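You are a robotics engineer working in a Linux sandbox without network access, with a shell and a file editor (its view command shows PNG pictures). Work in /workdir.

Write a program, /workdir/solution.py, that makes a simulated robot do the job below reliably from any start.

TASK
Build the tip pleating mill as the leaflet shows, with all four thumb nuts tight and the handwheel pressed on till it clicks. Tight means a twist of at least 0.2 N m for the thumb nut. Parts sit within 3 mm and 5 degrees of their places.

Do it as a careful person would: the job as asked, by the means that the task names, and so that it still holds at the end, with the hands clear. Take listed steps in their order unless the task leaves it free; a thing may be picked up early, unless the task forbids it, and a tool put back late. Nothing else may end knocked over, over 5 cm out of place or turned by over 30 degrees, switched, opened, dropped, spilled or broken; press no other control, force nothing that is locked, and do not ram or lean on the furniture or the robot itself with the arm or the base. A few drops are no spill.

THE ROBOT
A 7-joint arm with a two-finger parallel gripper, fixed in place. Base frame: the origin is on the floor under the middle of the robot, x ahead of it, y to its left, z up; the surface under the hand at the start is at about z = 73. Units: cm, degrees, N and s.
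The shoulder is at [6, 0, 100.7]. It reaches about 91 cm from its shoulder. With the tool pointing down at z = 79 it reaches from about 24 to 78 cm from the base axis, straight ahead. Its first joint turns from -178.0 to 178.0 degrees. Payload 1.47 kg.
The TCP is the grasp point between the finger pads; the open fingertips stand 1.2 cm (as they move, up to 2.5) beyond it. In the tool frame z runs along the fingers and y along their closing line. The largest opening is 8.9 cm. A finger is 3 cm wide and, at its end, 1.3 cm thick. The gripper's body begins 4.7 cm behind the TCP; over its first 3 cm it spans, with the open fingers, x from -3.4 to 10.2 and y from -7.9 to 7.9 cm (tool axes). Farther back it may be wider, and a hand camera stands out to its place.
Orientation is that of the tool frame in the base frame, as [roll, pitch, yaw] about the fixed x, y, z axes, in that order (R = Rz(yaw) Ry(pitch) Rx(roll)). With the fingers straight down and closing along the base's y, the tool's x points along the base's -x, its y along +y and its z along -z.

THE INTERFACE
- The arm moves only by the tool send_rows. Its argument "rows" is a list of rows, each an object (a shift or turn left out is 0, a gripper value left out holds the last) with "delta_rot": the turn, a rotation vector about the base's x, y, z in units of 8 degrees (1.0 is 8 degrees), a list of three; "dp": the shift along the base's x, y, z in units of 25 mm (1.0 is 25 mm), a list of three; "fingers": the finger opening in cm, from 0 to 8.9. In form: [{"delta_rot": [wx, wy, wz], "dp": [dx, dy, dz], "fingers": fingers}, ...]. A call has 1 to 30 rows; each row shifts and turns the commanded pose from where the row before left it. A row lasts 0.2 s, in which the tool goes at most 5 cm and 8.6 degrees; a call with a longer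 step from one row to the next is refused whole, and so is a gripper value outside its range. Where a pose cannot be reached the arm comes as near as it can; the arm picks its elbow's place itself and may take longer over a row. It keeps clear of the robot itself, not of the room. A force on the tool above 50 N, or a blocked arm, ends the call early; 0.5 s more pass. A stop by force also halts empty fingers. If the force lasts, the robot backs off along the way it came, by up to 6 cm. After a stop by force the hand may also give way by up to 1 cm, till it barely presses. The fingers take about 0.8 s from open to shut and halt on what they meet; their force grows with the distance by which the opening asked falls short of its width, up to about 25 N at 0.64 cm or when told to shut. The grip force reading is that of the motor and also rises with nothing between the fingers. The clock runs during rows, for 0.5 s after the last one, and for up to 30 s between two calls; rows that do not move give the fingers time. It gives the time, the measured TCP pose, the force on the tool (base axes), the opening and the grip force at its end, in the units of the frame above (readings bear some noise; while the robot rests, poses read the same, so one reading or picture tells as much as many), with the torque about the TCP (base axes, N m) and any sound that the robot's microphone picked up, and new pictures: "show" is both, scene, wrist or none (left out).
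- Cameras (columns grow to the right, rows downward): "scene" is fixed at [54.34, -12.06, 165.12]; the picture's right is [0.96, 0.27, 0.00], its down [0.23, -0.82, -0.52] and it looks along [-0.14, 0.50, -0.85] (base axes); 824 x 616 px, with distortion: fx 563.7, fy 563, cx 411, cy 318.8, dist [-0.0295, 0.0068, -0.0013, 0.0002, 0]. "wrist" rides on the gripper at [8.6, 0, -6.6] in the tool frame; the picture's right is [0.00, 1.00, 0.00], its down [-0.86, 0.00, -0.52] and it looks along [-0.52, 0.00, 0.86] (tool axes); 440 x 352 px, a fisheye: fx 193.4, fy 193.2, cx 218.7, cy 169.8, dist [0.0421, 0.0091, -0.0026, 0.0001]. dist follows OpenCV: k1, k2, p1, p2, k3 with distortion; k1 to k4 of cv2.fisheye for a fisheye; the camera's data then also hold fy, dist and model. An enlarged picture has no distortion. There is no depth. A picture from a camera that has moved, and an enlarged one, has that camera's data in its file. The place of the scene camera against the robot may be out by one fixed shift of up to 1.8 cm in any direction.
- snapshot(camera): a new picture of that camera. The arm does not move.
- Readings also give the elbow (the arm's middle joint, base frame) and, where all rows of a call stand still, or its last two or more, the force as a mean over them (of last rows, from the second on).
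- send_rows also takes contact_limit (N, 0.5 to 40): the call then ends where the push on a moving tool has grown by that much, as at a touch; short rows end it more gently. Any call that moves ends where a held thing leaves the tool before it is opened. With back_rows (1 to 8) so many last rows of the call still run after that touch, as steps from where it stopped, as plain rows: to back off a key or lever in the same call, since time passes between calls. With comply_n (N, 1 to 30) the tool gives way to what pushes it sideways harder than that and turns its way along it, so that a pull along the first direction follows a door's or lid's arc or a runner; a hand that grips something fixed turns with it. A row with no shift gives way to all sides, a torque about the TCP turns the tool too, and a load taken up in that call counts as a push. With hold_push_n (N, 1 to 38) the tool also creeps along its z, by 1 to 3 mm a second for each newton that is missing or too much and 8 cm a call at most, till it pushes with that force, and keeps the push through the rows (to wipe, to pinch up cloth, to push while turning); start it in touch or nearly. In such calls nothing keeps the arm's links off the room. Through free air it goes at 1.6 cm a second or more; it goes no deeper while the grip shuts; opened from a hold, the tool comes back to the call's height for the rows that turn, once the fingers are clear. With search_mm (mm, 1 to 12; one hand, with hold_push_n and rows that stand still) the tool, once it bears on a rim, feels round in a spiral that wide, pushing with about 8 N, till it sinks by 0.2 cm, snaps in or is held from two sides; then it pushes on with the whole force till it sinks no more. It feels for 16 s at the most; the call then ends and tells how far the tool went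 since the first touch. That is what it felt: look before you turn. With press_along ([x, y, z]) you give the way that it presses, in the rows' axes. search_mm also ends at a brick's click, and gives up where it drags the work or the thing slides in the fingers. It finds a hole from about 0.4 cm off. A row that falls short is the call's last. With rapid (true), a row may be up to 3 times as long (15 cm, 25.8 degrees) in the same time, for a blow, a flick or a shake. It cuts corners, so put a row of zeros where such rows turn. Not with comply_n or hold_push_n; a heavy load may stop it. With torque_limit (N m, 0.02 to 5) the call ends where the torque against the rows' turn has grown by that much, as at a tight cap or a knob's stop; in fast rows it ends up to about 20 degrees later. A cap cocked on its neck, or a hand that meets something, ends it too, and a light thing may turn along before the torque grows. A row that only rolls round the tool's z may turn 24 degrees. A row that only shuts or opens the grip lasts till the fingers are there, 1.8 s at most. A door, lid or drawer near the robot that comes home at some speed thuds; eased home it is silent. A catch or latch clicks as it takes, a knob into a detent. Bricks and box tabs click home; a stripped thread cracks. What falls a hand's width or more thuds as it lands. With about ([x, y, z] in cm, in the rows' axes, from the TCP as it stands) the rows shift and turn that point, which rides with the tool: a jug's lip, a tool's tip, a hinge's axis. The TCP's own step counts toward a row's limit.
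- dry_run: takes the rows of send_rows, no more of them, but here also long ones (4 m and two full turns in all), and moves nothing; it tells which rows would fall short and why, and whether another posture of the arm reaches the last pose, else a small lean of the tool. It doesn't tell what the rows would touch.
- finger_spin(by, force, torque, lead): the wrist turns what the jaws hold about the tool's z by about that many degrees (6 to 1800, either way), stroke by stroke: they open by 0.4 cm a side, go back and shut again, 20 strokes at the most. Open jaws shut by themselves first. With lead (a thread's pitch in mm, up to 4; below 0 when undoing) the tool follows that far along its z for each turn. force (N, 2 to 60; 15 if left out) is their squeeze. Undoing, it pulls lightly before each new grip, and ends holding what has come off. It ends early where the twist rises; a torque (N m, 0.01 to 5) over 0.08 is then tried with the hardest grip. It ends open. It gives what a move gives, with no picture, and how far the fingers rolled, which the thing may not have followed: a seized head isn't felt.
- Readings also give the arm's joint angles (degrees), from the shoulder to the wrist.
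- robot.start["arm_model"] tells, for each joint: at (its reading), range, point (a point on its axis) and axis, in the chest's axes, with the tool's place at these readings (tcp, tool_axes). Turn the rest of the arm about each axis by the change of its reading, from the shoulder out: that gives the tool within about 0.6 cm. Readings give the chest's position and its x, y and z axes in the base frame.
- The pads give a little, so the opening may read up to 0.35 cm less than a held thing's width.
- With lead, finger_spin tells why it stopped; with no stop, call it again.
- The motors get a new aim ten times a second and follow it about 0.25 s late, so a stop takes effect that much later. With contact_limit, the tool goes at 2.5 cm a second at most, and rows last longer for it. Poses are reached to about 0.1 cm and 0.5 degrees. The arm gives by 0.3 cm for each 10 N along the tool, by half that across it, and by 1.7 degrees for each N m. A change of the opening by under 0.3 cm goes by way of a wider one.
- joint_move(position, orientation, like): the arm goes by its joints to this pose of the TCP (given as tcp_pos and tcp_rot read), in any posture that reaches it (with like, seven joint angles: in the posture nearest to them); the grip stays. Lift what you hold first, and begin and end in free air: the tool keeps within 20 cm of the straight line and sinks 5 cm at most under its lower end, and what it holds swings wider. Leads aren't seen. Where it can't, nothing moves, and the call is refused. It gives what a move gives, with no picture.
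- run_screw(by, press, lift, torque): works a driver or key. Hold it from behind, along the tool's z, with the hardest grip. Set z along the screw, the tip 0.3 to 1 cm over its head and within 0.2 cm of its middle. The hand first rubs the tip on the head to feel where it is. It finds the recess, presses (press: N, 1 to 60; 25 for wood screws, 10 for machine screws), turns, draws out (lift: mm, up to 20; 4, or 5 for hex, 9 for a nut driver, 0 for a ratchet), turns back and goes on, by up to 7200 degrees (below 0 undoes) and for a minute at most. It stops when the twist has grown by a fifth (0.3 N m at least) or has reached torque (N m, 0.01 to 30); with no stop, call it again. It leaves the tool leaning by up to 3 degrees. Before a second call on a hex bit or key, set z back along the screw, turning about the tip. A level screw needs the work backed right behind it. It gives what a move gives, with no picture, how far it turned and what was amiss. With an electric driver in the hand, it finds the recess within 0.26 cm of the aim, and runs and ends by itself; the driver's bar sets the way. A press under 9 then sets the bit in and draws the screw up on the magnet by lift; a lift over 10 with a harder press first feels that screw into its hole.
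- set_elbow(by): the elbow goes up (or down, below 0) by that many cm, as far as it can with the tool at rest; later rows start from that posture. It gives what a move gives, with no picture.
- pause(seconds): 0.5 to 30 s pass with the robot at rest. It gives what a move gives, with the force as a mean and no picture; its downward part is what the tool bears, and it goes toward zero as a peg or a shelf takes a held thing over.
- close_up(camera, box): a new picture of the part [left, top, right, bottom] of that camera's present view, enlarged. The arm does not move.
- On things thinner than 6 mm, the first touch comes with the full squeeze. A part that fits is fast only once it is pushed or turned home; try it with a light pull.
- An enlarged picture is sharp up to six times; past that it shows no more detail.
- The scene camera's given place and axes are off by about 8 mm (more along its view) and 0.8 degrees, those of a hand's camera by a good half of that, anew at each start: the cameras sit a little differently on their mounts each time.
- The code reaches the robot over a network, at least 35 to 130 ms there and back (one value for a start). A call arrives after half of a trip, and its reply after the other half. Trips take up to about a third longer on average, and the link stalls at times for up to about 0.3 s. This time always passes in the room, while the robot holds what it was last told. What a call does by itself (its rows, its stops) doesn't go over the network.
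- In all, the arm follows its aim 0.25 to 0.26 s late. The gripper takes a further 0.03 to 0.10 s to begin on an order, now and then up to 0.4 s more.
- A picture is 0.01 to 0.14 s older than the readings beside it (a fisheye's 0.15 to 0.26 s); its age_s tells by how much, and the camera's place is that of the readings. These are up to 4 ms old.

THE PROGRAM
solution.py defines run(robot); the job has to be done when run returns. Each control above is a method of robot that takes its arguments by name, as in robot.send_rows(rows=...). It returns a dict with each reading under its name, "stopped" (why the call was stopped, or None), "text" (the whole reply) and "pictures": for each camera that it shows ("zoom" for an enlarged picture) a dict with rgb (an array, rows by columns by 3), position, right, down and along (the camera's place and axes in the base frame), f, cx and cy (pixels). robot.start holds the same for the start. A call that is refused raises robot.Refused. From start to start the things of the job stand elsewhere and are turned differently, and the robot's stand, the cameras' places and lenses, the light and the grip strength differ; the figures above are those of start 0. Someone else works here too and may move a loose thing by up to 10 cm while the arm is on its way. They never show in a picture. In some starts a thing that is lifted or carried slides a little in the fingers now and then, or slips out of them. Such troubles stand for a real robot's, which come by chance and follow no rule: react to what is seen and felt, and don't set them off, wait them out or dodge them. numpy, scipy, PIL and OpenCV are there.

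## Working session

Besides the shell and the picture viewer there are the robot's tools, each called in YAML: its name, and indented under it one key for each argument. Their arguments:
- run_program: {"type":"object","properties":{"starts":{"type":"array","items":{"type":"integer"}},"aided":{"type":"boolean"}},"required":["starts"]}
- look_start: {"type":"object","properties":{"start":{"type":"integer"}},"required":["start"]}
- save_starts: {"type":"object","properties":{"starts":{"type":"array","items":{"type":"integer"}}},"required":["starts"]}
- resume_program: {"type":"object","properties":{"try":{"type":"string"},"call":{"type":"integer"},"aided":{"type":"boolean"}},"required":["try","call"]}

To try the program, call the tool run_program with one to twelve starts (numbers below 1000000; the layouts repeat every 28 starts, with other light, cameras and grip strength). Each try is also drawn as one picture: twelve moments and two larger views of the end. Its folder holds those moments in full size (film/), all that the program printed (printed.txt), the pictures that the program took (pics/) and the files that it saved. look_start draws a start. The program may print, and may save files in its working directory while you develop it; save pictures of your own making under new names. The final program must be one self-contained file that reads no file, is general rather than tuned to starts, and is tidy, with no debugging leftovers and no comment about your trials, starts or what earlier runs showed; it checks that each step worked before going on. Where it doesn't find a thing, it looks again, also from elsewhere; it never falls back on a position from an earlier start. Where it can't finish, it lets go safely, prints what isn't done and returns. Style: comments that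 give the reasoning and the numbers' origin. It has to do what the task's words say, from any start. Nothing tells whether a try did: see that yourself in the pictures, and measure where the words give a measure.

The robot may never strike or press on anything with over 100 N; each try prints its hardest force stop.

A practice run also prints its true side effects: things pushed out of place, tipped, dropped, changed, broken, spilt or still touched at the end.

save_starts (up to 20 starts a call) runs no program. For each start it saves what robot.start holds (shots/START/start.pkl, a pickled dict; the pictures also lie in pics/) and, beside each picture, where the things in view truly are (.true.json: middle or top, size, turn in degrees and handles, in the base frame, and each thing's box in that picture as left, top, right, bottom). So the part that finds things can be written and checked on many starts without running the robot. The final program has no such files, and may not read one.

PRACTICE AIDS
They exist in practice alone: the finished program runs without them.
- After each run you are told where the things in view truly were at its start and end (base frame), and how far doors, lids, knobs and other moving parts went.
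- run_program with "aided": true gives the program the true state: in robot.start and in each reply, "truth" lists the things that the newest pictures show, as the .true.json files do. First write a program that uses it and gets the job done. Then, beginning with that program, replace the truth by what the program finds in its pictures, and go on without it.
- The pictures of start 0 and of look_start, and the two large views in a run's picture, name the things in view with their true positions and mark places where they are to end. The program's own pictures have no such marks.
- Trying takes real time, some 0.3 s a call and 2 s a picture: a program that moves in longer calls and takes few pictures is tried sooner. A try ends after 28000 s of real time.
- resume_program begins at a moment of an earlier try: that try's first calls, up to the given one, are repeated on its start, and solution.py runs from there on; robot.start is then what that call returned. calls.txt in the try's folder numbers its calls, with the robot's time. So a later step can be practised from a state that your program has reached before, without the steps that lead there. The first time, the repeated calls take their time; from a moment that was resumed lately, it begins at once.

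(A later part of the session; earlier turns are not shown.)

```bash
cd /workdir; cat src/50_finding.py src/55_bench.py
```

```text
# ----------------------------------------------------------------------------
# Finding things by colour and outline
# ----------------------------------------------------------------------------
class Chart:
    """A square grid on the bench."""

    def __init__(self, centre, half, cell):
        self.cell, self.n = cell, int(2 * half / cell)
        self.corner = np.array(centre, float) - [half, half, 0]
        self.points = self.point(np.dstack(np.meshgrid(np.arange(self.n), np.arange(self.n))))

    def point(self, index):
        index = np.asarray(index, float)
        return self.corner + self.cell * np.concatenate([index, np.zeros_like(index[..., :1])], -1)

    def index(self, points):
        return (points[..., :2] - self.corner[:2]) / self.cell

    def read(self, layer, points):
        i = np.clip(np.rint(self.index(points)).astype(int), 0, self.n - 1)
        return layer[i[..., 1], i[..., 0]]

    def disc(self, radius):
        return cv2.getStructuringElement(cv2.MORPH_ELLIPSE, (2 * int(round(radius / self.cell)) + 1,) * 2)


def blurred(layer, sigma):
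    """A wide Gaussian blur, done at a coarser scale for speed."""
    k = max(1, int(sigma / 3))
    small = cv2.resize(layer.astype(np.float32), None, fx=1 / k, fy=1 / k, interpolation=cv2.INTER_AREA)
    return cv2.resize(cv2.GaussianBlur(small, (0, 0), sigma / k), layer.shape[1::-1])


class TopView:
    """A picture laid flat on the chart, its colours taken against those of the bench's wood.

    A tint is (log R/G, log G/B, log G).  Less the wood's tint nearby, it hardly
    changes with the light or the camera's colour cast.  `on_bench` marks cells that are
    known to lie on the bench; it keeps the cream leaflet from being taken for the wood.
    """

    def __init__(self, view, chart, on_bench=True):
        self.view, self.chart = view, chart
        px, sight = view.project(chart.points), view.eye - chart.points
        behind_hand = view.hidden(chart.points[::4, ::4].reshape(-1, 3)).reshape(px[::4, ::4].shape[:2])
        behind_hand = cv2.resize(cv2.dilate(behind_hand.astype(np.uint8), np.ones((3, 3))), px.shape[1::-1])
        self.seen = view.inside(px, 2) & (behind_hand == 0) & (unit(sight)[..., 2] > 0.3)
        rgb = view.colours(px)
        log = np.log(rgb + 6)
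        tint = np.dstack([log[..., 0] - log[..., 1], log[..., 1] - log[..., 2], log[..., 1]])
        self.tint = tint - self.wood_tint(tint, (on_bench + 0.01) / np.linalg.norm(sight, axis=-1) ** 3)
        # In a patch of sun the wood's red is clipped; it is still yellower than anything white.
        sunlit = self.seen & (rgb[..., 0] > 248) & (self.tint[..., 0] < 0.05) & (np.abs(self.tint[..., 1]) < 0.11)
        self.wood = np.maximum(self.like(WOOD_TINT), sunlit)

    def wood_tint(self, tint, weight):
        """The wood is the commonest bright warm tint; it is then followed across light and shade."""
        warm = self.seen & (tint[..., 0] > -0.02) & (tint[..., 1] > 0.12) & (tint[..., 2] > 4.4)
        if not warm.any():
            return np.array([0.17, 0.27, 5.1])
        counts, a, b = np.histogram2d(*tint[warm][:, :2].T, bins=40, range=[(-0.1, 0.5), (0.1, 0.7)],
                                      weights=weight[warm])
        i, j = np.unravel_index(cv2.GaussianBlur(counts, (0, 0), 1.5).argmax(), counts.shape)
        wood = warm & (np.abs(tint[..., :2] - [a[i], b[j]]).max(-1) < 0.05)
        usual = np.median(tint[wood if wood.any() else warm], axis=0).astype(np.float32)
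        local = usual
        for sigma in (10, 5):
            wood = self.seen & (np.abs(tint - local) < [0.06, 0.07, 0.4]).all(-1)
            total = blurred(tint * wood[..., None], sigma / self.chart.cell) + 0.02 * local
            local = total / (blurred(wood, sigma / self.chart.cell)[..., None] + 0.02)
        return local

    def like(self, ranges):
        """0 to 1: how well each cell's tint lies in the ranges."""
        lo, hi = np.array(ranges, np.float32).T
        inside = np.minimum(self.tint - lo, hi - self.tint) / np.float32([0.06, 0.08, 0.25])
        return np.clip(inside.min(-1) + 0.5, 0, 1) * self.seen

    def outline(self, shape, T, first=(0, 0), size=None):
        """The cells that a posed shape covers in this view."""
        mask, eye = np.zeros((size or self.chart.n,) * 2, np.uint8), self.view.eye
        for corners in shape.hulls:
            d = apply(T, corners) - eye
            far = (eye[2] - self.chart.corner[2]) / np.maximum(-d[:, 2:], 1.0)
            cells = self.chart.index(eye + d * far) - first
            cv2.fillConvexPoly(mask, cv2.convexHull(np.rint(cells * 16).astype(np.int32)), 1, shift=4)
        return mask

    def cover(self, things):
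        mask = np.zeros_like(self.seen)
        for shape, T in things:
            mask |= self.outline(shape, T) > 0
        return mask


class Search:
    """Looks for one kind of thing in a top view, leaving out the cells that known things cover."""

    def __init__(self, top, kind, covered=False, ground=False):
        self.top, self.kind, self.chart = top, kind, top.chart
        self.open = (top.seen & ~np.asarray(covered)).astype(np.float32)
        self.like = top.like(kind.tint) * self.open * (1 - top.wood)
        self.ground = np.maximum(top.wood, ground) * self.open
        self.rim = self.chart.disc(0.5 + 0.1 * kind.shape.size)

    def spots(self, where, most):
        """Places in `where` (a mask) that are rich in the thing's colour and poor in it further out."""
        sigma = 0.4 * self.kind.shape.size / self.chart.cell
        rich = (blurred(self.like, sigma) - blurred(self.like, 2 * sigma)) * where
        rich *= np.minimum(3 * blurred(self.ground, 2 * sigma) / (blurred(self.open, 2 * sigma) + 0.01), 1)
        out = []
        while len(out) < most and rich.max() > 0.03:
            i, j = np.unravel_index(rich.argmax(), rich.shape)
            out.append(self.chart.point((j, i)))
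            cv2.circle(rich, (int(j), int(i)), int(2 * sigma), 0, -1)
        return out

    def match(self, poses, reach):
        """Each of the poses, shifted by up to `reach` to where it matches best: (score, pose).

        The score is 1 where the outline is filled with the thing's colour and has bare ground round it.
        """
        shape, chart, eye = self.kind.shape, self.chart, self.top.view.eye
        sight = apply(poses[0], shape.mid) - eye
        middle = chart.index(eye + sight * (chart.corner[2] - eye[2]) / sight[2])
        half = int((shape.size * min(np.linalg.norm(sight) / -sight[2], 1.6) * 1.15 + 1.2) / chart.cell)
        play, first = int(np.ceil(reach / chart.cell)), np.rint(middle).astype(int) - half
        size = (fft.next_fast_len(2 * (half + play) + 1, real=True),) * 2
        cut = np.float32([[1, 0, play - first[0]], [0, 1, play - first[1]]])
        like, opened, ground = fft.rfft2([cv2.warpAffine(m, cut, size, flags=cv2.INTER_NEAREST)
                                          for m in (self.like, self.open, self.ground)])
        bodies = np.array([self.top.outline(shape, T, first, 2 * half + 1) for T in poses])
        rims = np.array([cv2.dilate(body, self.rim) - body for body in bodies])
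        bodies, rims = (np.conj(fft.rfft2(np.float32(m / (m.sum((1, 2), keepdims=True) + 1)), size)) for m in (bodies, rims))
        filled, in_view, spilt, rim_in_view, bare = (
            fft.irfft2(layer * masks, size)[:, :2 * play + 1, :2 * play + 1]
            for layer, masks in ((like, bodies), (opened, bodies), (like, rims), (opened, rims), (ground, rims)))
        score = filled / np.maximum(in_view, 0.5) - spilt / np.maximum(rim_in_view, 0.3)
        score *= np.minimum((bare + 0.03) / (0.4 * rim_in_view + 0.03), 1) * (0.8 + 0.2 * in_view)
        nearer = sight[2] / (chart.corner[2] - eye[2])      # a raised thing shifts less than its image
        out = []
        for T, scores in zip(poses, score):
            i, j = np.unravel_index(scores.argmax(), scores.shape)
            out.append((float(scores[i, j]), shifted(T, np.array([j - play, i - play, 0]) * chart.cell * nearer)))
        return out

    def match_at(self, spot, rest, level):
        """The good matches near a spot, the best first: in a resting posture at that level, at any yaw."""
        shape, eye = self.kind.shape, self.top.view.eye
        height = level + apply(rest, shape.mid)[2]
        middle = eye + (spot - eye) * (height - eye[2]) / (spot[2] - eye[2])
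        # Turning about the vertical brings it back to the same look this many times.
        repeats = sum((rest @ S @ inverse(rest))[2, 2] > 0.99 for S in self.kind.alike)
        poses = [pose(middle, turn(EZ, yaw) @ rest[:3, :3]) @ pose(-shape.mid) for yaw in range(0, 360 // repeats, 10)]
        matches = self.match(poses, 0.6 * shape.size)
        score = np.array([m[0] for m in matches])
        peak = (score >= np.roll(score, 1)) & (score >= np.roll(score, -1)) & (score > score.max() - 0.15)
        return [matches[i] for i in np.argsort(-score) if peak[i]][:4]


def flat_moves(T):
    return [slide(EX), slide(EY), swing(EZ, T[:3, 3])]


def fit(views, shape, T, wide, moves=flat_moves, stiffness=1.0, screens=()):
    """Fit a shape to the edges in some views, from up to `wide` cm off.  Returns its pose and support."""
    at = 0.0
    for spread in (wide, wide / 3, 0.04):
        edges = [Edges(v, shape, T, 3 * spread, screens, max(0.15, shape.size / 40)) for v in views if v]
        edges = [e for e in edges if e.count >= 8]
        if not edges:
            return T, 0.0
        ways = moves(T)
        x = settle_edges(edges, [e.rates(ways) for e in edges], spread, spread / 2, np.ones(len(ways)) * stiffness, at)
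        T, at = moved(T, ways, x), at + x
    return T, float(np.average([e.support() for e in edges], weights=[e.count for e in edges]))


def best_fit(views, shape, poses, wide, moves=flat_moves, screens=()):
    """Of the fits from several poses, the one that accounts for the most edge; the first if they are even."""
    def evidence(T, support):
        return (support - 0.25) * sum(e.share.sum() for e in (Edges(v, shape, T, 0.1, screens) for v in views if v) if e.count)

    fits = [fit(views, shape, T, wide, moves, screens=screens) for T in poses]
    return fits[np.argmax([evidence(*f) * (1.03 if f is fits[0] else 1) for f in fits])]


# ----------------------------------------------------------------------------
# What is known of the bench
# ----------------------------------------------------------------------------
def find_base(view, shoulder):
    """The base's pose in one picture, or None."""
    chart = Chart((*shoulder[:2], BENCH_HEIGHT), 100, 0.5)
    search = Search(TopView(view, chart), BASE)
    radius = np.linalg.norm((chart.points - shoulder)[..., :2], axis=-1)
    spots = search.spots((radius > 28) & (radius < 85), 4)
    matches = [search.match_at(spot, BASE.rests[0], BENCH_HEIGHT)[0] for spot in spots]
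    for score, T in sorted(matches, key=lambda m: -m[0]):
        if score > 0.5:
            # The outline is nearly the same both ways round; the edges of posts and fence are not.
            T, support = max((fit([view], BASE.shape, T @ flat_pose(0, 0, 0, yaw), 1.0) for yaw in (0, 180)),
                             key=lambda f: f[1])
            if support > 0.3:
                return T
    return None


class Part:
    """One part.  T is its pose (None while it isn't known), good to `doubt` cm."""

    def __init__(self, kind):
        self.kind, self.shape = kind, kind.shape
        self.T, self.doubt = None, np.inf
        self.last_seen = None       # where to look first
        self.set_aside = 0          # how often it was put down to be gripped anew
        self.fell = False           # it may then lie any way up
        self.held = self.placed = False

    @property
    def loose(self):
        return self.T is not None and not self.held and not self.placed

    @property
    def middle(self):
        return apply(self.T, self.shape.mid)

    def lose(self):
        if self.T is not None:
            self.last_seen = self.middle
        self.T, self.doubt, self.held, self.placed = None, np.inf, False, False


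class Bench:
    def __init__(self, base, shoulder):
        self.base, self.board, self.board_doubt = base, None, np.inf
        self.height = base[2, 3]
        self.parts = [Part(kind) for kind, _ in STEPS]
        self.chart = Chart(base[:3, 3], 64, 0.25)
        self.radius = np.linalg.norm((self.chart.points - shoulder)[..., :2], axis=-1)
        x, y, _ = np.moveaxis(apply(inverse(base), self.chart.points), -1, 0)
        # The kit's stretch of the bench; other kits with like parts lie 65 cm and more to either side.
        self.zone = (np.abs(x) < 57) & (y > -25) & (self.radius < 92)
        self.behind = y > 0
        self.strip = self.zone & (np.abs(y) < 11)       # the bench is at least as deep as the base
        self.wood = np.zeros_like(self.zone)            # cells that were seen bare
        self.hidden = np.zeros_like(self.zone)          # cells that were seen covered by a known thing
        self.surface = self.room_behind = self.room_on_wood = None

    def things(self, but=None):
        """(shape, pose) of all known things that stand on the bench or the base."""
        fixed = [(BASE.shape, self.base)] + ([] if self.board is None else [(BOARD.shape, self.board)])
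        return fixed + [(p.shape, p.T) for p in self.parts if p.T is not None and not p.held and p is not but]

    def level(self, point):
        """The height of the surface at a point: the base's plate, the board or the bench."""
        for plate, T in ((BASE.shape.solids[0], self.base), (BOARD.shape.solids[0], self.board)):
            if T is not None and (np.abs(apply(inverse(T), point) - plate.mid) < plate.half)[:2].all():
                return self.height + 2 * plate.half[2]
        return self.height

    def survey(self, view, fixed_camera=False):
        """Take in a wide picture: check the known parts, look for the missing ones, note bare bench.

        The fixed camera's place is less sure and the arm may stand in its view, so it only adds.
        """
        top = TopView(view, self.chart, self.strip | self.wood)

        def doubt(point):
            return 1.0 if fixed_camera else 0.05 + (np.linalg.norm(point - view.eye) / 70) ** 2

        self.find_board(top, doubt)
        covers = {p: top.outline(p.shape, p.T) > 0 for p in self.parts if p.T is not None and not p.held}
        base = top.outline(BASE.shape, self.base) > 0
        board = np.zeros_like(base) if self.board is None else top.outline(BOARD.shape, self.board) > 0
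        self.note_wood(top, base | board, fixed_camera)
        uprights = top.cover([(UPRIGHTS, self.base)])

        def search_for(part):
            # A part on the base's plate shows against it, unless it has the plate's own grey.
            on_plate = part.fell and part.kind not in (NUT, STEEL)
            covered = np.any([uprights if on_plate else base] + [c for p, c in covers.items() if p is not part], axis=0)
            return Search(top, part.kind, covered, board | base)

        for part in self.parts:
            if part.loose and not fixed_camera and doubt(part.middle) < 0.5:
                self.check(part, search_for(part), covers.pop(part), doubt(part.middle))
                if part.T is not None:
                    covers[part] = top.outline(part.shape, part.T) > 0
        # Parts of a telling colour go first, so that they can't be taken for others.
        for kind in (WHEEL, GUIDE, TRAY, BLUE, STEEL, BRASS, WHITE, BROWN, NUT):
            missing = [p for p in self.parts if p.kind is kind and p.T is None]
            if missing:
                for part, T in zip(missing, self.find(missing, search_for(max(missing, key=lambda p: p.fell)))):
                    part.T = T
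                    part.doubt = doubt(part.middle)
                    covers[part] = top.outline(part.shape, part.T) > 0
        self.note_room(top, np.any([base, board, *covers.values()], axis=0))

    def find_board(self, top, doubt):
        if self.board is None:
            search = Search(top, BOARD, top.outline(BASE.shape, self.base) > 0)
            search.like = np.max([search.like] + [top.like(k.tint) * search.open for k in (STEEL, BRASS, WHEEL)], axis=0)
            matches = [search.match_at(spot, BOARD.rests[0], self.height)[0] for spot in search.spots(self.zone, 4)]
            starts = [T for score, T in sorted(matches, key=lambda m: -m[0]) if score > 0.6]
        else:
            starts = [self.board] if doubt(self.board[:3, 3]) < self.board_doubt else []
        for T in starts:
            if top.view.inside(top.view.project(apply(T, BOARD.shape.corners))).mean() > 0.7:
                T, support = fit([top.view], BOARD.shape, T, 0.7, screens=[(BASE.shape, self.base)])
                if support > 0.35:
                    self.board, self.board_doubt = T, doubt(T[:3, 3])
                    return

    def check(self, part, search, cover, doubt):
        """Is the part still where it was?  Sharpen its pose if this picture tells more."""
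        if not cover.any() or search.open[cover].mean() < 0.7:
            return
        play = min(part.doubt, 1.0)
        poses = [moved(part.T, [swing(EZ, part.middle)], [np.radians(a * play)]) for a in (0, -8, 8)]
        score, T = max(search.match(poses, 0.3 + 1.5 * play + doubt), key=lambda m: m[0])
        if score < 0.25:
            part.lose()
            return
        shifted_by = np.linalg.norm(T[:3, 3] - part.T[:3, 3])
        if doubt < part.doubt or shifted_by > 0.3 + doubt:
            T, support = fit([search.top.view], part.shape, T, 0.4, screens=self.things(part))
            if support > 0.25:
                part.T, part.doubt = T, doubt

    def find(self, missing, search):
        """The poses of the sightings of some like parts, the best first."""
        kind, sightings, found = search.kind, [], []
        for spot in search.spots(self.zone & self.surface, len(missing) + 3):
            for rest in kind.rests[:None if any(p.fell for p in missing) else 1]:
                matches = search.match_at(spot, rest, self.height)
                level = self.level(apply(matches[0][1], kind.shape.mid))
                for score, T in matches if level == self.height else search.match_at(spot, rest, level):
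                    if score > 0.35:
                        T, support = fit([search.top.view], kind.shape, T, 0.4, screens=self.things())
                        if score + 2 * support > 1.42 and self.chart.read(self.surface, apply(T, kind.shape.mid)):
                            sightings.append((score + 2 * support, T))
        for _, T in sorted(sightings, key=lambda s: -s[0]):
            if all(kind.shape.distance(apply(inverse(U) @ T, kind.shape.mid)) > 0.7 for U in found):
                found.append(T)
        return found

    def note_wood(self, top, fixtures, fixed_camera):
        """The bench's surface is where wood was seen, with the gaps closed that the kit leaves in it."""
        near = fixed_camera | (np.linalg.norm(self.chart.points - top.view.eye, axis=-1) < 65)
        self.wood |= cv2.erode(((top.wood > 0.5) & near).astype(np.uint8), self.chart.disc(0.5)) > 0
        self.hidden |= fixtures & top.seen
        self.surface = self.signed_distance(self.signed_distance(self.wood | self.hidden) > 6) > 5

    def note_room(self, top, known):
        """Whatever behind the base was never seen bare may be the leaflet or a carton: the hand keeps off it."""
        self.hidden |= known & top.seen
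        unknown = cv2.morphologyEx((~self.wood & ~self.hidden).astype(np.uint8), cv2.MORPH_OPEN, self.chart.disc(2.5))
        self.room_on_wood = self.signed_distance(unknown > 0)
        self.room_behind = self.signed_distance((unknown > 0) & self.behind)

    def signed_distance(self, mask):
        out, inside = (cv2.distanceTransform(m.astype(np.uint8), cv2.DIST_L2, 3) for m in (~mask, mask))
        return (out - inside) * self.chart.cell

    def relief(self, but=None):
        """A chart of how high the known things stand above the bench."""
        heights = np.zeros(self.zone.shape, np.float32)
        solids = [apply(T, corners) for shape, T in self.things(but) for corners in shape.hulls]
        for corners in sorted(solids, key=lambda c: c[:, 2].max()):
            cells = np.rint(self.chart.index(corners)).astype(np.int32)
            cv2.fillConvexPoly(heights, cv2.convexHull(cells), float(corners[:, 2].max() - self.height))
        return heights

    def skyline(self, margin):
        """The relief widened by a margin, and the unknown things: cartons of 15 cm, a leaning leaflet of 27 cm."""
        unknown = np.where(self.room_behind < 1, np.clip(15 - 2 * self.room_behind, 15, 27), 0)
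        return np.maximum(cv2.dilate(self.relief(), self.chart.disc(margin)), unknown)

    def free_spots(self, part, most=3):
        """Bare places near a part where the hand can stand upright over it."""
        room = np.minimum(self.signed_distance(self.relief(part) > 0), self.room_on_wood) - part.shape.size
        cost = (np.linalg.norm(self.chart.points - part.middle, axis=-1) / 10 + np.maximum(7 - room, 0)
                + np.maximum(np.abs(self.radius - 54) - 8, 0) / 2 + np.maximum(12 - self.room_behind, 0) / 2)
        cost[(room < 1.5) | ~self.zone | ~self.wood | (self.radius > 68)] = np.inf
        spots = []
        while len(spots) < most and np.isfinite(cost.min()):
            i, j = np.unravel_index(cost.argmin(), cost.shape)
            spots.append(self.chart.point((j, i)))
            cost[np.linalg.norm(self.chart.points - spots[-1], axis=-1) < 8] = np.inf
        return spots
```

```bash
cd /workdir; cat src/60_planning.py src/65_looking.py
```

```text
# ----------------------------------------------------------------------------
# Choosing grasps and ways
# ----------------------------------------------------------------------------
RELEASE_PLAY = 0.8          # how much wider than a part the fingers open to let go


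@functools.lru_cache(None)
def grasps(kind, fine):
    """The grasps of a kind of part: the tool's poses in the part's axes, the widths and the costs.

    The hand may lean about the closing line and hold the part off the pads' middle; that lets
    a leaning hand pinch a low part with the corners of its pads.  The fine set also has
    shallower holds, and holds away from the part's middle.
    """
    out = []
    for pinch in kind.pinches:
        offsets = itertools.product(*[np.linspace(-r, r, 1 + 2 * int(np.ceil(r / 1.5))) for r in pinch.room * fine])
        depths = pinch.depths + (pinch.depths[-1] - 0.3,) * fine
        for offset, side, lean in itertools.product(offsets, SIDES, np.arange(0, 360, 7.5 if fine else 15)):
            y = side * np.eye(3)[pinch.axis]
            z = turn(y, lean) @ np.eye(3)[pinch.axis - 1]
            x = np.cross(y, z)
            for aside, depth in itertools.product((0, -0.45, 0.45, -0.9, 0.9), depths):
                tcp = pinch.middle + offset - aside * x + (depth - tip_length(pinch.width)) * z
                out.append((pose(tcp, np.column_stack([x, y, z])), pinch.width,
                            pinch.cost + np.abs(offset).sum() + abs(aside) + 1.5 * (depths[0] - depth)))
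    return [np.array(column) for column in zip(*out)]


class Plan:
    """Grip a part with the tool at `pick`, from that opening; let go of it when it has the pose `goal`."""

    def __init__(self, pick, width, opening, goal, cost, final):
        self.pick, self.width, self.opening = pick, width, min(opening, WIDEST)
        self.goal, self.cost, self.final = goal, cost, final


class Planner:
    """Plans for one part among the things as they are known now.  A fine planner is for
    awkward places: it tries more grasps, with the fingers opened less."""
    MOST_LEAN = 62          # beyond this the hand's body meets the bench, and the reach grows no more
    MOST_SPIN = 160         # the last joint ends at 175 degrees

    def __init__(self, arm, bench, part, fine):
        self.arm, self.bench, self.part, self.kind, self.fine = arm, bench, part, part.kind, fine
        self.play = 0.7 if fine else 1.3
        self.cloud = np.vstack([apply(T, shape.skin(0.3)) for shape, T in bench.things(part)])
        self.cloud = self.cloud[self.cloud[:, 2] > bench.height + 0.1].astype(np.float32)
        self.floor = np.maximum(cv2.erode(bench.relief(part), np.ones((3, 3))), 0.2)
        self.stances = np.array([pose(R=pointing_down(azimuth) @ turn(EY, lean)) for azimuth in range(0, 360, 30)
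                                 for lean in np.linspace(-60, 60, 17 if fine else 9)])

    def comfort(self, tools, width, fair_lean=25):
        """What each tool pose costs for its lean, its reach and its nearness to unknown things;
        infinite where it can't be taken, or has a corner of the hand in the bench or a thing."""
        arm, bench = self.arm, self.bench
        lean = np.degrees(np.arccos(np.clip(-tools[:, 2, 2], -1, 1)))
        slack, spin = arm.slack(tools), np.abs(arm.spin(tools))
        inward = -(tools[:, :3, 2] * unit((tools[:, :3, 3] - arm.shoulder) * [1, 1, 0])).sum(1)
        cost = (lean / fair_lean) ** 2 + 0.6 * np.maximum(2.5 - slack, 0) + np.maximum(spin - 130, 0) / 20 + 4 * np.maximum(inward, 0)
        ok = (lean < self.MOST_LEAN) & (slack > 0.3) & (spin < self.MOST_SPIN) & (np.abs(tools[:, 2, 1]) < 0.72)
        corners = hand_shape(width, self.play).corners @ tools[ok, :3, :3].transpose(0, 2, 1) + tools[ok, None, :3, 3]
        above = corners[..., 2] - bench.height
        room = bench.chart.read(bench.room_behind, corners) + np.maximum(above - 15, 0)
        sunk = (above < bench.chart.read(self.floor, corners)).any(1)
        cost[ok] += np.where(sunk, np.inf, 2 * np.maximum(1.5 - room.min(1), 0))
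        return np.where(ok, cost, np.inf)

    def crowding(self, tool, width, play, own):
        """What a tool pose costs for the least gap between the things (the part itself at pose `own`)
        and the forearm or the hand, with the hand's way in along its z."""
        cloud = np.vstack([self.cloud, apply(own, self.part.shape.skin(0.3))])
        wrist = self.arm.wrist(tool)
        tall, along = cloud[cloud[:, 2] > wrist[2] - 9] - wrist, unit(self.arm.shoulder - wrist)
        if (np.linalg.norm(tall - np.outer(np.maximum(tall @ along, 0), along), axis=1) < 7).any():
            return np.inf
        q = apply(inverse(tool), cloud)
        q = q[(np.abs(q - [3, 0, -13]) < [9.5, 9.7, 16.5]).all(1)]
        gap = 0.8
        for box in hand_shape(width, play).all:
            d = q - box.mid
            gap = np.max([np.abs(d[:, 0]) - box.half[0], np.abs(d[:, 1]) - box.half[1], d[:, 2] - box.half[2]], axis=0).min(initial=gap)
            if gap < 0.12:
                return np.inf
        return 4 * (0.8 - gap) ** 2 / 0.8

    def picks(self, most=3000):
        """Ways to grip the part where it lies, about in the order of their cost: (cost, tool pose, width)."""
        G, widths, costs = grasps(self.kind, self.fine)
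        tools = (self.part.T @ self.kind.alike[:, None] @ G).reshape(-1, 4, 4)
        widths, costs = np.tile(widths, len(self.kind.alike)), np.tile(costs, len(self.kind.alike))
        # Turns that leave the part as it was give the same tool pose more than once.
        keep = np.unique(np.round(np.column_stack([tools[:, :3].reshape(-1, 12), widths]), 3) + 0.0, axis=0, return_index=True)[1]
        tools, widths, costs = tools[keep], widths[keep], costs[keep]
        for width in set(widths):
            costs[widths == width] += self.comfort(tools[widths == width], width)
        costs += angle_apart(tools, self.arm.tool) / 200
        return [(costs[i], tools[i], widths[i]) for i in np.argsort(costs)[:most] if np.isfinite(costs[i])]

    def best_place(self, pick, width, goals, costs, limit, final):
        """The cheapest of some poses to bring the part to, if gripped at `pick`: (cost, pose)."""
        tools = goals @ inverse(self.part.T) @ pick
        # A part goes in best with the tool upright; a nut only so, as it is spun about the tool's z.
        fair_lean = 50 if not final else 1 if self.kind is NUT else 12
        costs = costs + self.comfort(tools, width, fair_lean) + angle_apart(tools, pick) / 300
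        best = (limit, None)
        for i in np.argsort(costs)[:8]:
            if costs[i] < best[0]:
                cost = costs[i] + self.crowding(tools[i], width, RELEASE_PLAY, goals[i])
                if cost < best[0]:
                    best = (cost, goals[i])
        return best

    def best_plan(self, picks, places, least, final, limit):
        """The cheapest plan under a limit.  places(pick, width) gives poses and their costs, which are `least` or more."""
        best = None
        for cost, pick, width in picks:
            if cost + least >= limit:
                break
            cost += self.crowding(pick, width, self.play, self.part.T)
            if cost + least < limit:
                place_cost, goal = self.best_place(pick, width, *places(pick, width), limit - cost, final)
                if goal is not None:
                    best = Plan(pick, width, width + self.play, goal, cost + place_cost, final)
                    limit = best.cost - 0.05
        return best

    def asides(self, pick, width, spots, goal, worth):
        """Poses in which a grasp can set the part down at some spots, and their costs.  It may be let go
        on an edge, to tip into the rest that is wanted, or up to 1.2 cm high where the fingers would
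        meet the bench first.  `worth` has a cost for each rest."""
        kind, shape = self.kind, self.part.shape
        poses = self.stances @ inverse(pick) @ self.part.T
        rest, tilt = kind.nearest_rest(poses)
        keep = tilt < kind.sway[rest] + 3
        poses, costs = poses[keep], (worth[rest] + tilt / 20)[keep]
        costs += angle_apart(poses[:, None], goal @ kind.alike).min(1) / 120
        poses[:, :2, 3] = -poses[:, :2, :3] @ shape.mid
        poses[:, 2, 3] = -(poses[:, 2, :3] @ shape.corners.T).min(1)
        heights = (poses @ inverse(self.part.T) @ pick)[:, 2]
        fall = np.maximum(0.25 - heights[:, 3] - (heights[:, :3] @ hand_shape(width, self.play).corners.T).min(1), 0)
        poses[:, 2, 3] += fall
        costs += np.where(fall < 1.2, 2 * (fall > 0) + 5 * fall, np.inf)
        return (np.concatenate([pose(spot) @ poses for spot in spots]),
                np.concatenate([costs + 0.5 * k for k in range(len(spots))]))

    def plan(self, goal):
        """Straight to the goal if one grasp suits both ends; else to a free place, to be gripped anew."""
        part, picks, goals = self.part, self.picks(), goal @ self.kind.alike
        direct = self.best_plan(picks, lambda *_: (goals, 0.0), 0.0, True, 30)
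        spots, rest = self.bench.free_spots(part), self.kind.nearest_rest(part.T)[0]
        if not spots or direct and (direct.cost < 6 or part.set_aside and rest == 0):
            return direct
        # The nearer its rest to the one in the mill, the better; round parts may roll.  Moving it
        # without turning it over pays only once.
        worth = 12.0 * np.arange(len(self.kind.rests)) + (10 if self.kind in (STEEL, BRASS, WHEEL) else 4)
        worth[rest] += 15 * (part.set_aside + (rest > 0))
        return self.best_plan(picks, lambda *grasp: self.asides(*grasp, spots, goal, worth), worth.min(), False,
                              direct.cost if direct else 100) or direct


def plan_for(arm, bench, part, goal):
    """The best plan for a part, or None.  The fine search is slow, so it is left for hard cases."""
    plan = Planner(arm, bench, part, fine=False).plan(goal)
    if plan is None or plan.cost > 30:
        fine = Planner(arm, bench, part, fine=True).plan(goal)
        if plan is None or fine and fine.cost < plan.cost - 5:
            return fine
    return plan


def way_over(arm, bench, goal, load=None):
    """Poses from here to the goal, raised so that the hand and its load (points in the tool's axes)
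    pass 2 cm over everything.  It stays low where it can, so that nothing has far to fall."""
    poses = arm.line(arm.aim, goal)
    points = np.vstack([hand_shape(round(arm.opening, 1)).skin(2.0), *([] if load is None else [load])])
    relief = bench.height + bench.skyline(2.5) + 2.0
    lifts = np.array([max(0, (bench.chart.read(relief, p) - p[:, 2]).max()) for p in (apply(T, points) for T in poses)])
    if not lifts.any():
        return [arm.drawn_in(T, 0.3) for T in poses]
    # Rise a row early, come down a row late, and leave no dip between two obstacles.
    z = np.array([T[2, 3] for T in poses]) + maximum_filter1d(lifts, 3)
    z = np.minimum(np.maximum.accumulate(z), np.maximum.accumulate(z[::-1])[::-1])
    rows = np.arange(len(z))
    z = (z - 3.0 * np.abs(rows[:, None] - rows)).max(1)
    raised = [arm.drawn_in(shifted(T, (height - T[2, 3]) * EZ), 0.3) for T, height in zip(poses, z)]
    return arm.straight(arm.aim, raised[0]) + raised + raised[-1:] + arm.straight(raised[-1], goal)


# ----------------------------------------------------------------------------
# Looking round
# ----------------------------------------------------------------------------
class Unfinished(Exception):
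    """The job can't go on."""


def six_moves(T):
    return [slide(T[:3, i]) for i in range(3)] + [swing(T[:3, i], T[:3, 3]) for i in range(3)]


def free_height_moves(T):
    return flat_moves(T) + [slide(EZ)]


def viewpoint(arm, target, distance, spin, lean=(0, 0)):
    """A tool pose from which the hand camera sees a point, 16 degrees off the tool's z and so clear of the fingers."""
    R = arm.fold([bearing(target - arm.shoulder), 0, 0, *lean, spin])[:3, :3]
    eye = target - distance * R @ turn(EY, -16) @ EZ
    return arm.drawn_in(pose(eye - R @ CAMERA[:3, 3], R))


def calibrate(views, base):
    """Fit the base's pose and the hand camera's mounting error to views from several sides.

    The error turns with the hand and the base doesn't, which tells them apart.
    Returns both, and the least support among the views.
    """
    mount, at = np.eye(4), np.zeros(10)
    # Expected errors: any for the base, 0.3 cm for the bench's height, 0.5 cm and 0.6 degrees for the mount.
    stiffness = 1 / np.array([3, 3, 0.1, 0.3] + [0.5] * 3 + [0.01] * 3) ** 2
    for spread in (1.0, 0.6, 0.3, 0.15, 0.08, 0.04, 0.04):
        for view in views:
            view.set_mount(mount)
        edges = [e for e in (Edges(v, BASE.shape, base, 3 * spread) for v in views) if e.count >= 8]
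        if len(edges) < 3:
            return base, mount, 0.0
        moves = free_height_moves(base)
        rates = [np.hstack([e.rates(moves), -e.rates(six_moves(e.view.T))]) for e in edges]
        x = settle_edges(edges, rates, spread, spread / 2, stiffness, at)
        base, mount, at = moved(base, moves, x[:4]), mount @ moved(np.eye(4), six_moves(np.eye(4)), x[4:]), at + x
    return base, mount, min(e.support() for e in edges)


def lookalikes(kind, T, any_rest=False):
    """The poses that T may have been mistaken for from afar: the other way round, off by a rib or
    a rim, or on another side."""
    shape, poses = kind.shape, [T]
    core = shape.mid * [kind is not STEEL, 1, 1]        # the steel roller's body lies off its middle
    level, yaw = apply(T, shape.corners)[:, 2].min(), bearing(T[:3, np.abs(T[2, :3]).argmin()])
    for rest, quarter in itertools.product(kind.rests[:None if any_rest else 1], range(4)):
        U = pose((*apply(T, core)[:2], level + apply(rest, core)[2]), turn(EZ, yaw + 90 * quarter) @ rest[:3, :3]) @ pose(-core)
        overlaps = shape.distance(apply(inverse(T) @ U, shape.corners)).mean() < 1.2
        if overlaps and all(angle_apart(U, V @ kind.alike).min() > 20 for V in poses):
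            poses.append(U)
    offsets = {STEEL: (0, -0.5, 0.5, -1, 1), BRASS: (0, -0.5, 0.5, -1, 1), WHEEL: (0, -0.5, 0.5)}.get(kind, (0,))
    return [U @ pose(x * EX) for U in poses for x in offsets if not x or abs(U[2, 0]) < 0.5]


class Lookout:
    """Finds the base, calibrates the hand camera on it, and keeps the picture of the bench up to date."""

    def __init__(self, arm):
        self.arm, self.robot = arm, arm.robot
        self.bench = None
        self.scene_mount = None

    def go(self, T, **options):
        """Take the empty hand to a pose over everything.  False if it didn't get there."""
        arm = self.arm
        poses = way_over(arm, self.bench, T) if self.bench else [arm.drawn_in(P) for P in arm.line(arm.aim, T)]
        stopped = arm.follow(poses, rest=2, **options)
        arm.raise_elbow()
        return not stopped and arm.is_at(T, 1.0)

    def begin(self):
        for base in self.sightings_of_base():
            if base is not None and self.measure_base(base):
                self.seek(self.bench.parts, 4)
                return
        raise Unfinished("the mill's base is not to be made out")

    def sightings_of_base(self):
        """Rough poses of the base: from the fixed camera, then from a sweep with the hand camera."""
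        arm = self.arm
        start = bearing(arm.tool[:3, 3] - arm.shoulder)
        yield find_base(View(self.robot.start["pictures"]["scene"]), arm.shoulder)
        for offset in (0, -35, 35, -70, 70, -105):
            target = (arm.shoulder + 52 * heading(start + offset)) * [1, 1, 0] + BENCH_HEIGHT * EZ
            self.go(viewpoint(arm, target, 45, 90), fingers=WIDEST)
            yield find_base(arm.look(), arm.shoulder)

    def measure_base(self, base):
        """Look at the base from several sides, and take in the bench round it.  False if it isn't there."""
        arm, wide, close = self.arm, [], []
        first = 1 if arm.spin(arm.tool) > 0 else -1
        # Spins of 110 degrees either way show the mount's error across the tool, leans its error along it.
        for spin, lean in ((110 * first, (25, 0)), (0, (0, -28)), (-110 * first, (-25, 0)), (-20 * first, (0, 10)),
                           (60 * first, (0, 0)), (140 * first, (0, 0))):
            self.go(viewpoint(arm, apply(base, 4 * EZ), 33, spin, lean), fingers=WIDEST)
            wide.append(arm.look())
            seen = None if close else find_base(wide[-1], arm.shoulder)
            base = base if seen is None else seen
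            close.append(arm.look_at(apply(base, BASE.shape.corners), 15) or wide[-1])
            if len(close) >= 4:
                fitted, mount, support = max((calibrate(close, base @ flat_pose(0, 0, 0, yaw)) for yaw in (0, 180)),
                                             key=lambda c: c[2])
                if support > 0.35:
                    break
        else:
            return False
        # The chamfers make the base look 0.1 cm lower than it is, so the task's figure stands if it is near.
        if abs(fitted[2, 3] - BENCH_HEIGHT) < 0.35:
            fitted[2, 3] = BENCH_HEIGHT
        arm.mount, self.bench = mount, Bench(fitted, arm.shoulder)
        self.survey_scene()
        for view in wide:
            view.set_mount(mount)
            self.bench.survey(view)
        return True

    def survey_scene(self):
        """Take in the fixed camera's picture, moved so that the base is where the hand camera found it."""
        first = self.scene_mount is None
        view = View((self.robot.start if first else self.robot.snapshot(camera="scene"))["pictures"]["scene"])
        if first:
            seen = find_base(view, self.arm.shoulder)
            agrees = seen is not None and np.abs(seen - self.bench.base).max() < 8 and angle_apart(seen, self.bench.base) < 8
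            self.scene_mount = inverse(view.T) @ self.bench.base @ inverse(seen) @ view.T if agrees else np.eye(4)
        view.set_mount(self.scene_mount)
        self.bench.survey(view, fixed_camera=True)

    def look_down_on(self, target, distance=24, spin=None):
        """Bring the hand camera over a point; the hand leans out to far ones."""
        arm = self.arm
        spin = np.clip(arm.spin(arm.tool), -120, 120) if spin is None else spin
        lean = np.clip(2 * (np.hypot(*(target - arm.shoulder)[:2]) - 62), 0, 35)
        self.go(viewpoint(arm, target, distance, spin, (0, -lean)), fingers=WIDEST)

    def seek(self, parts, most=99, enough=all):
        """Look from one place after another till the parts are found."""
        arm, bench = self.arm, self.bench
        places = [(p.last_seen, 26, None) for p in parts if p.T is None and p.last_seen is not None]
        places += [(P, 24, 0 if abs(arm.spin(arm.tool)) > 50 else 100) for P, _, _ in places]
        places += [(apply(bench.base, (x, y, 0)), 38, spin) for spin in (-70, 70)
                   for x, y in ((-28, 4), (28, 4), (0, 10), (-14, -8), (14, -8), (-45, 12), (45, 12))]
        for k, (target, distance, spin) in enumerate(places[:most]):
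            if enough(p.T is not None for p in parts):
                return
            self.look_down_on(target, distance, spin)
            bench.survey(arm.look())
            if k % 3 == 0 and not enough(p.T is not None for p in parts):
                self.survey_scene()

    def examine(self, part):
        """Look round from where the hand is, then closely at the part.  False if it isn't there."""
        arm, bench, expected = self.arm, self.bench, part.middle
        bench.survey(arm.look())
        if part.T is None or np.linalg.norm(part.middle - expected) > 3:
            return False
        poses = lookalikes(part.kind, part.T, part.fell)
        view = arm.look_at(np.vstack([apply(T, part.shape.corners) for T in poses]), 8)
        if view is None:
            return False
        moves = flat_moves if bench.level(part.middle) == bench.height else free_height_moves
        T, support = best_fit([view], part.shape, poses, 0.3, moves, bench.things(part))
        if support < 0.25:
            part.lose()
            part.fell = True
            return False
        part.T, part.doubt = T, 0.03
        return True

    def confirm(self, part):
        """Look whether a part that was just let go has stayed at its pose; if not, note where it is."""
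        arm, bench, goal, views = self.arm, self.bench, part.T, []
        poses = lookalikes(part.kind, goal)
        for _ in range(2):
            if views:
                self.look_down_on(part.middle, 20, -np.sign(arm.spin(arm.tool)) * 60)
            views.append(arm.look_at(np.vstack([apply(T, part.shape.corners) for T in poses]), 8))
            T, support = best_fit(views, part.shape, poses, 0.2, free_height_moves, bench.things(part))
            if support > 0.35 and part.shape.apart(T, goal) < 0.3:
                return True
        if support > 0.35:
            part.T = T
        else:
            part.lose()
            part.fell = True
        return False
```

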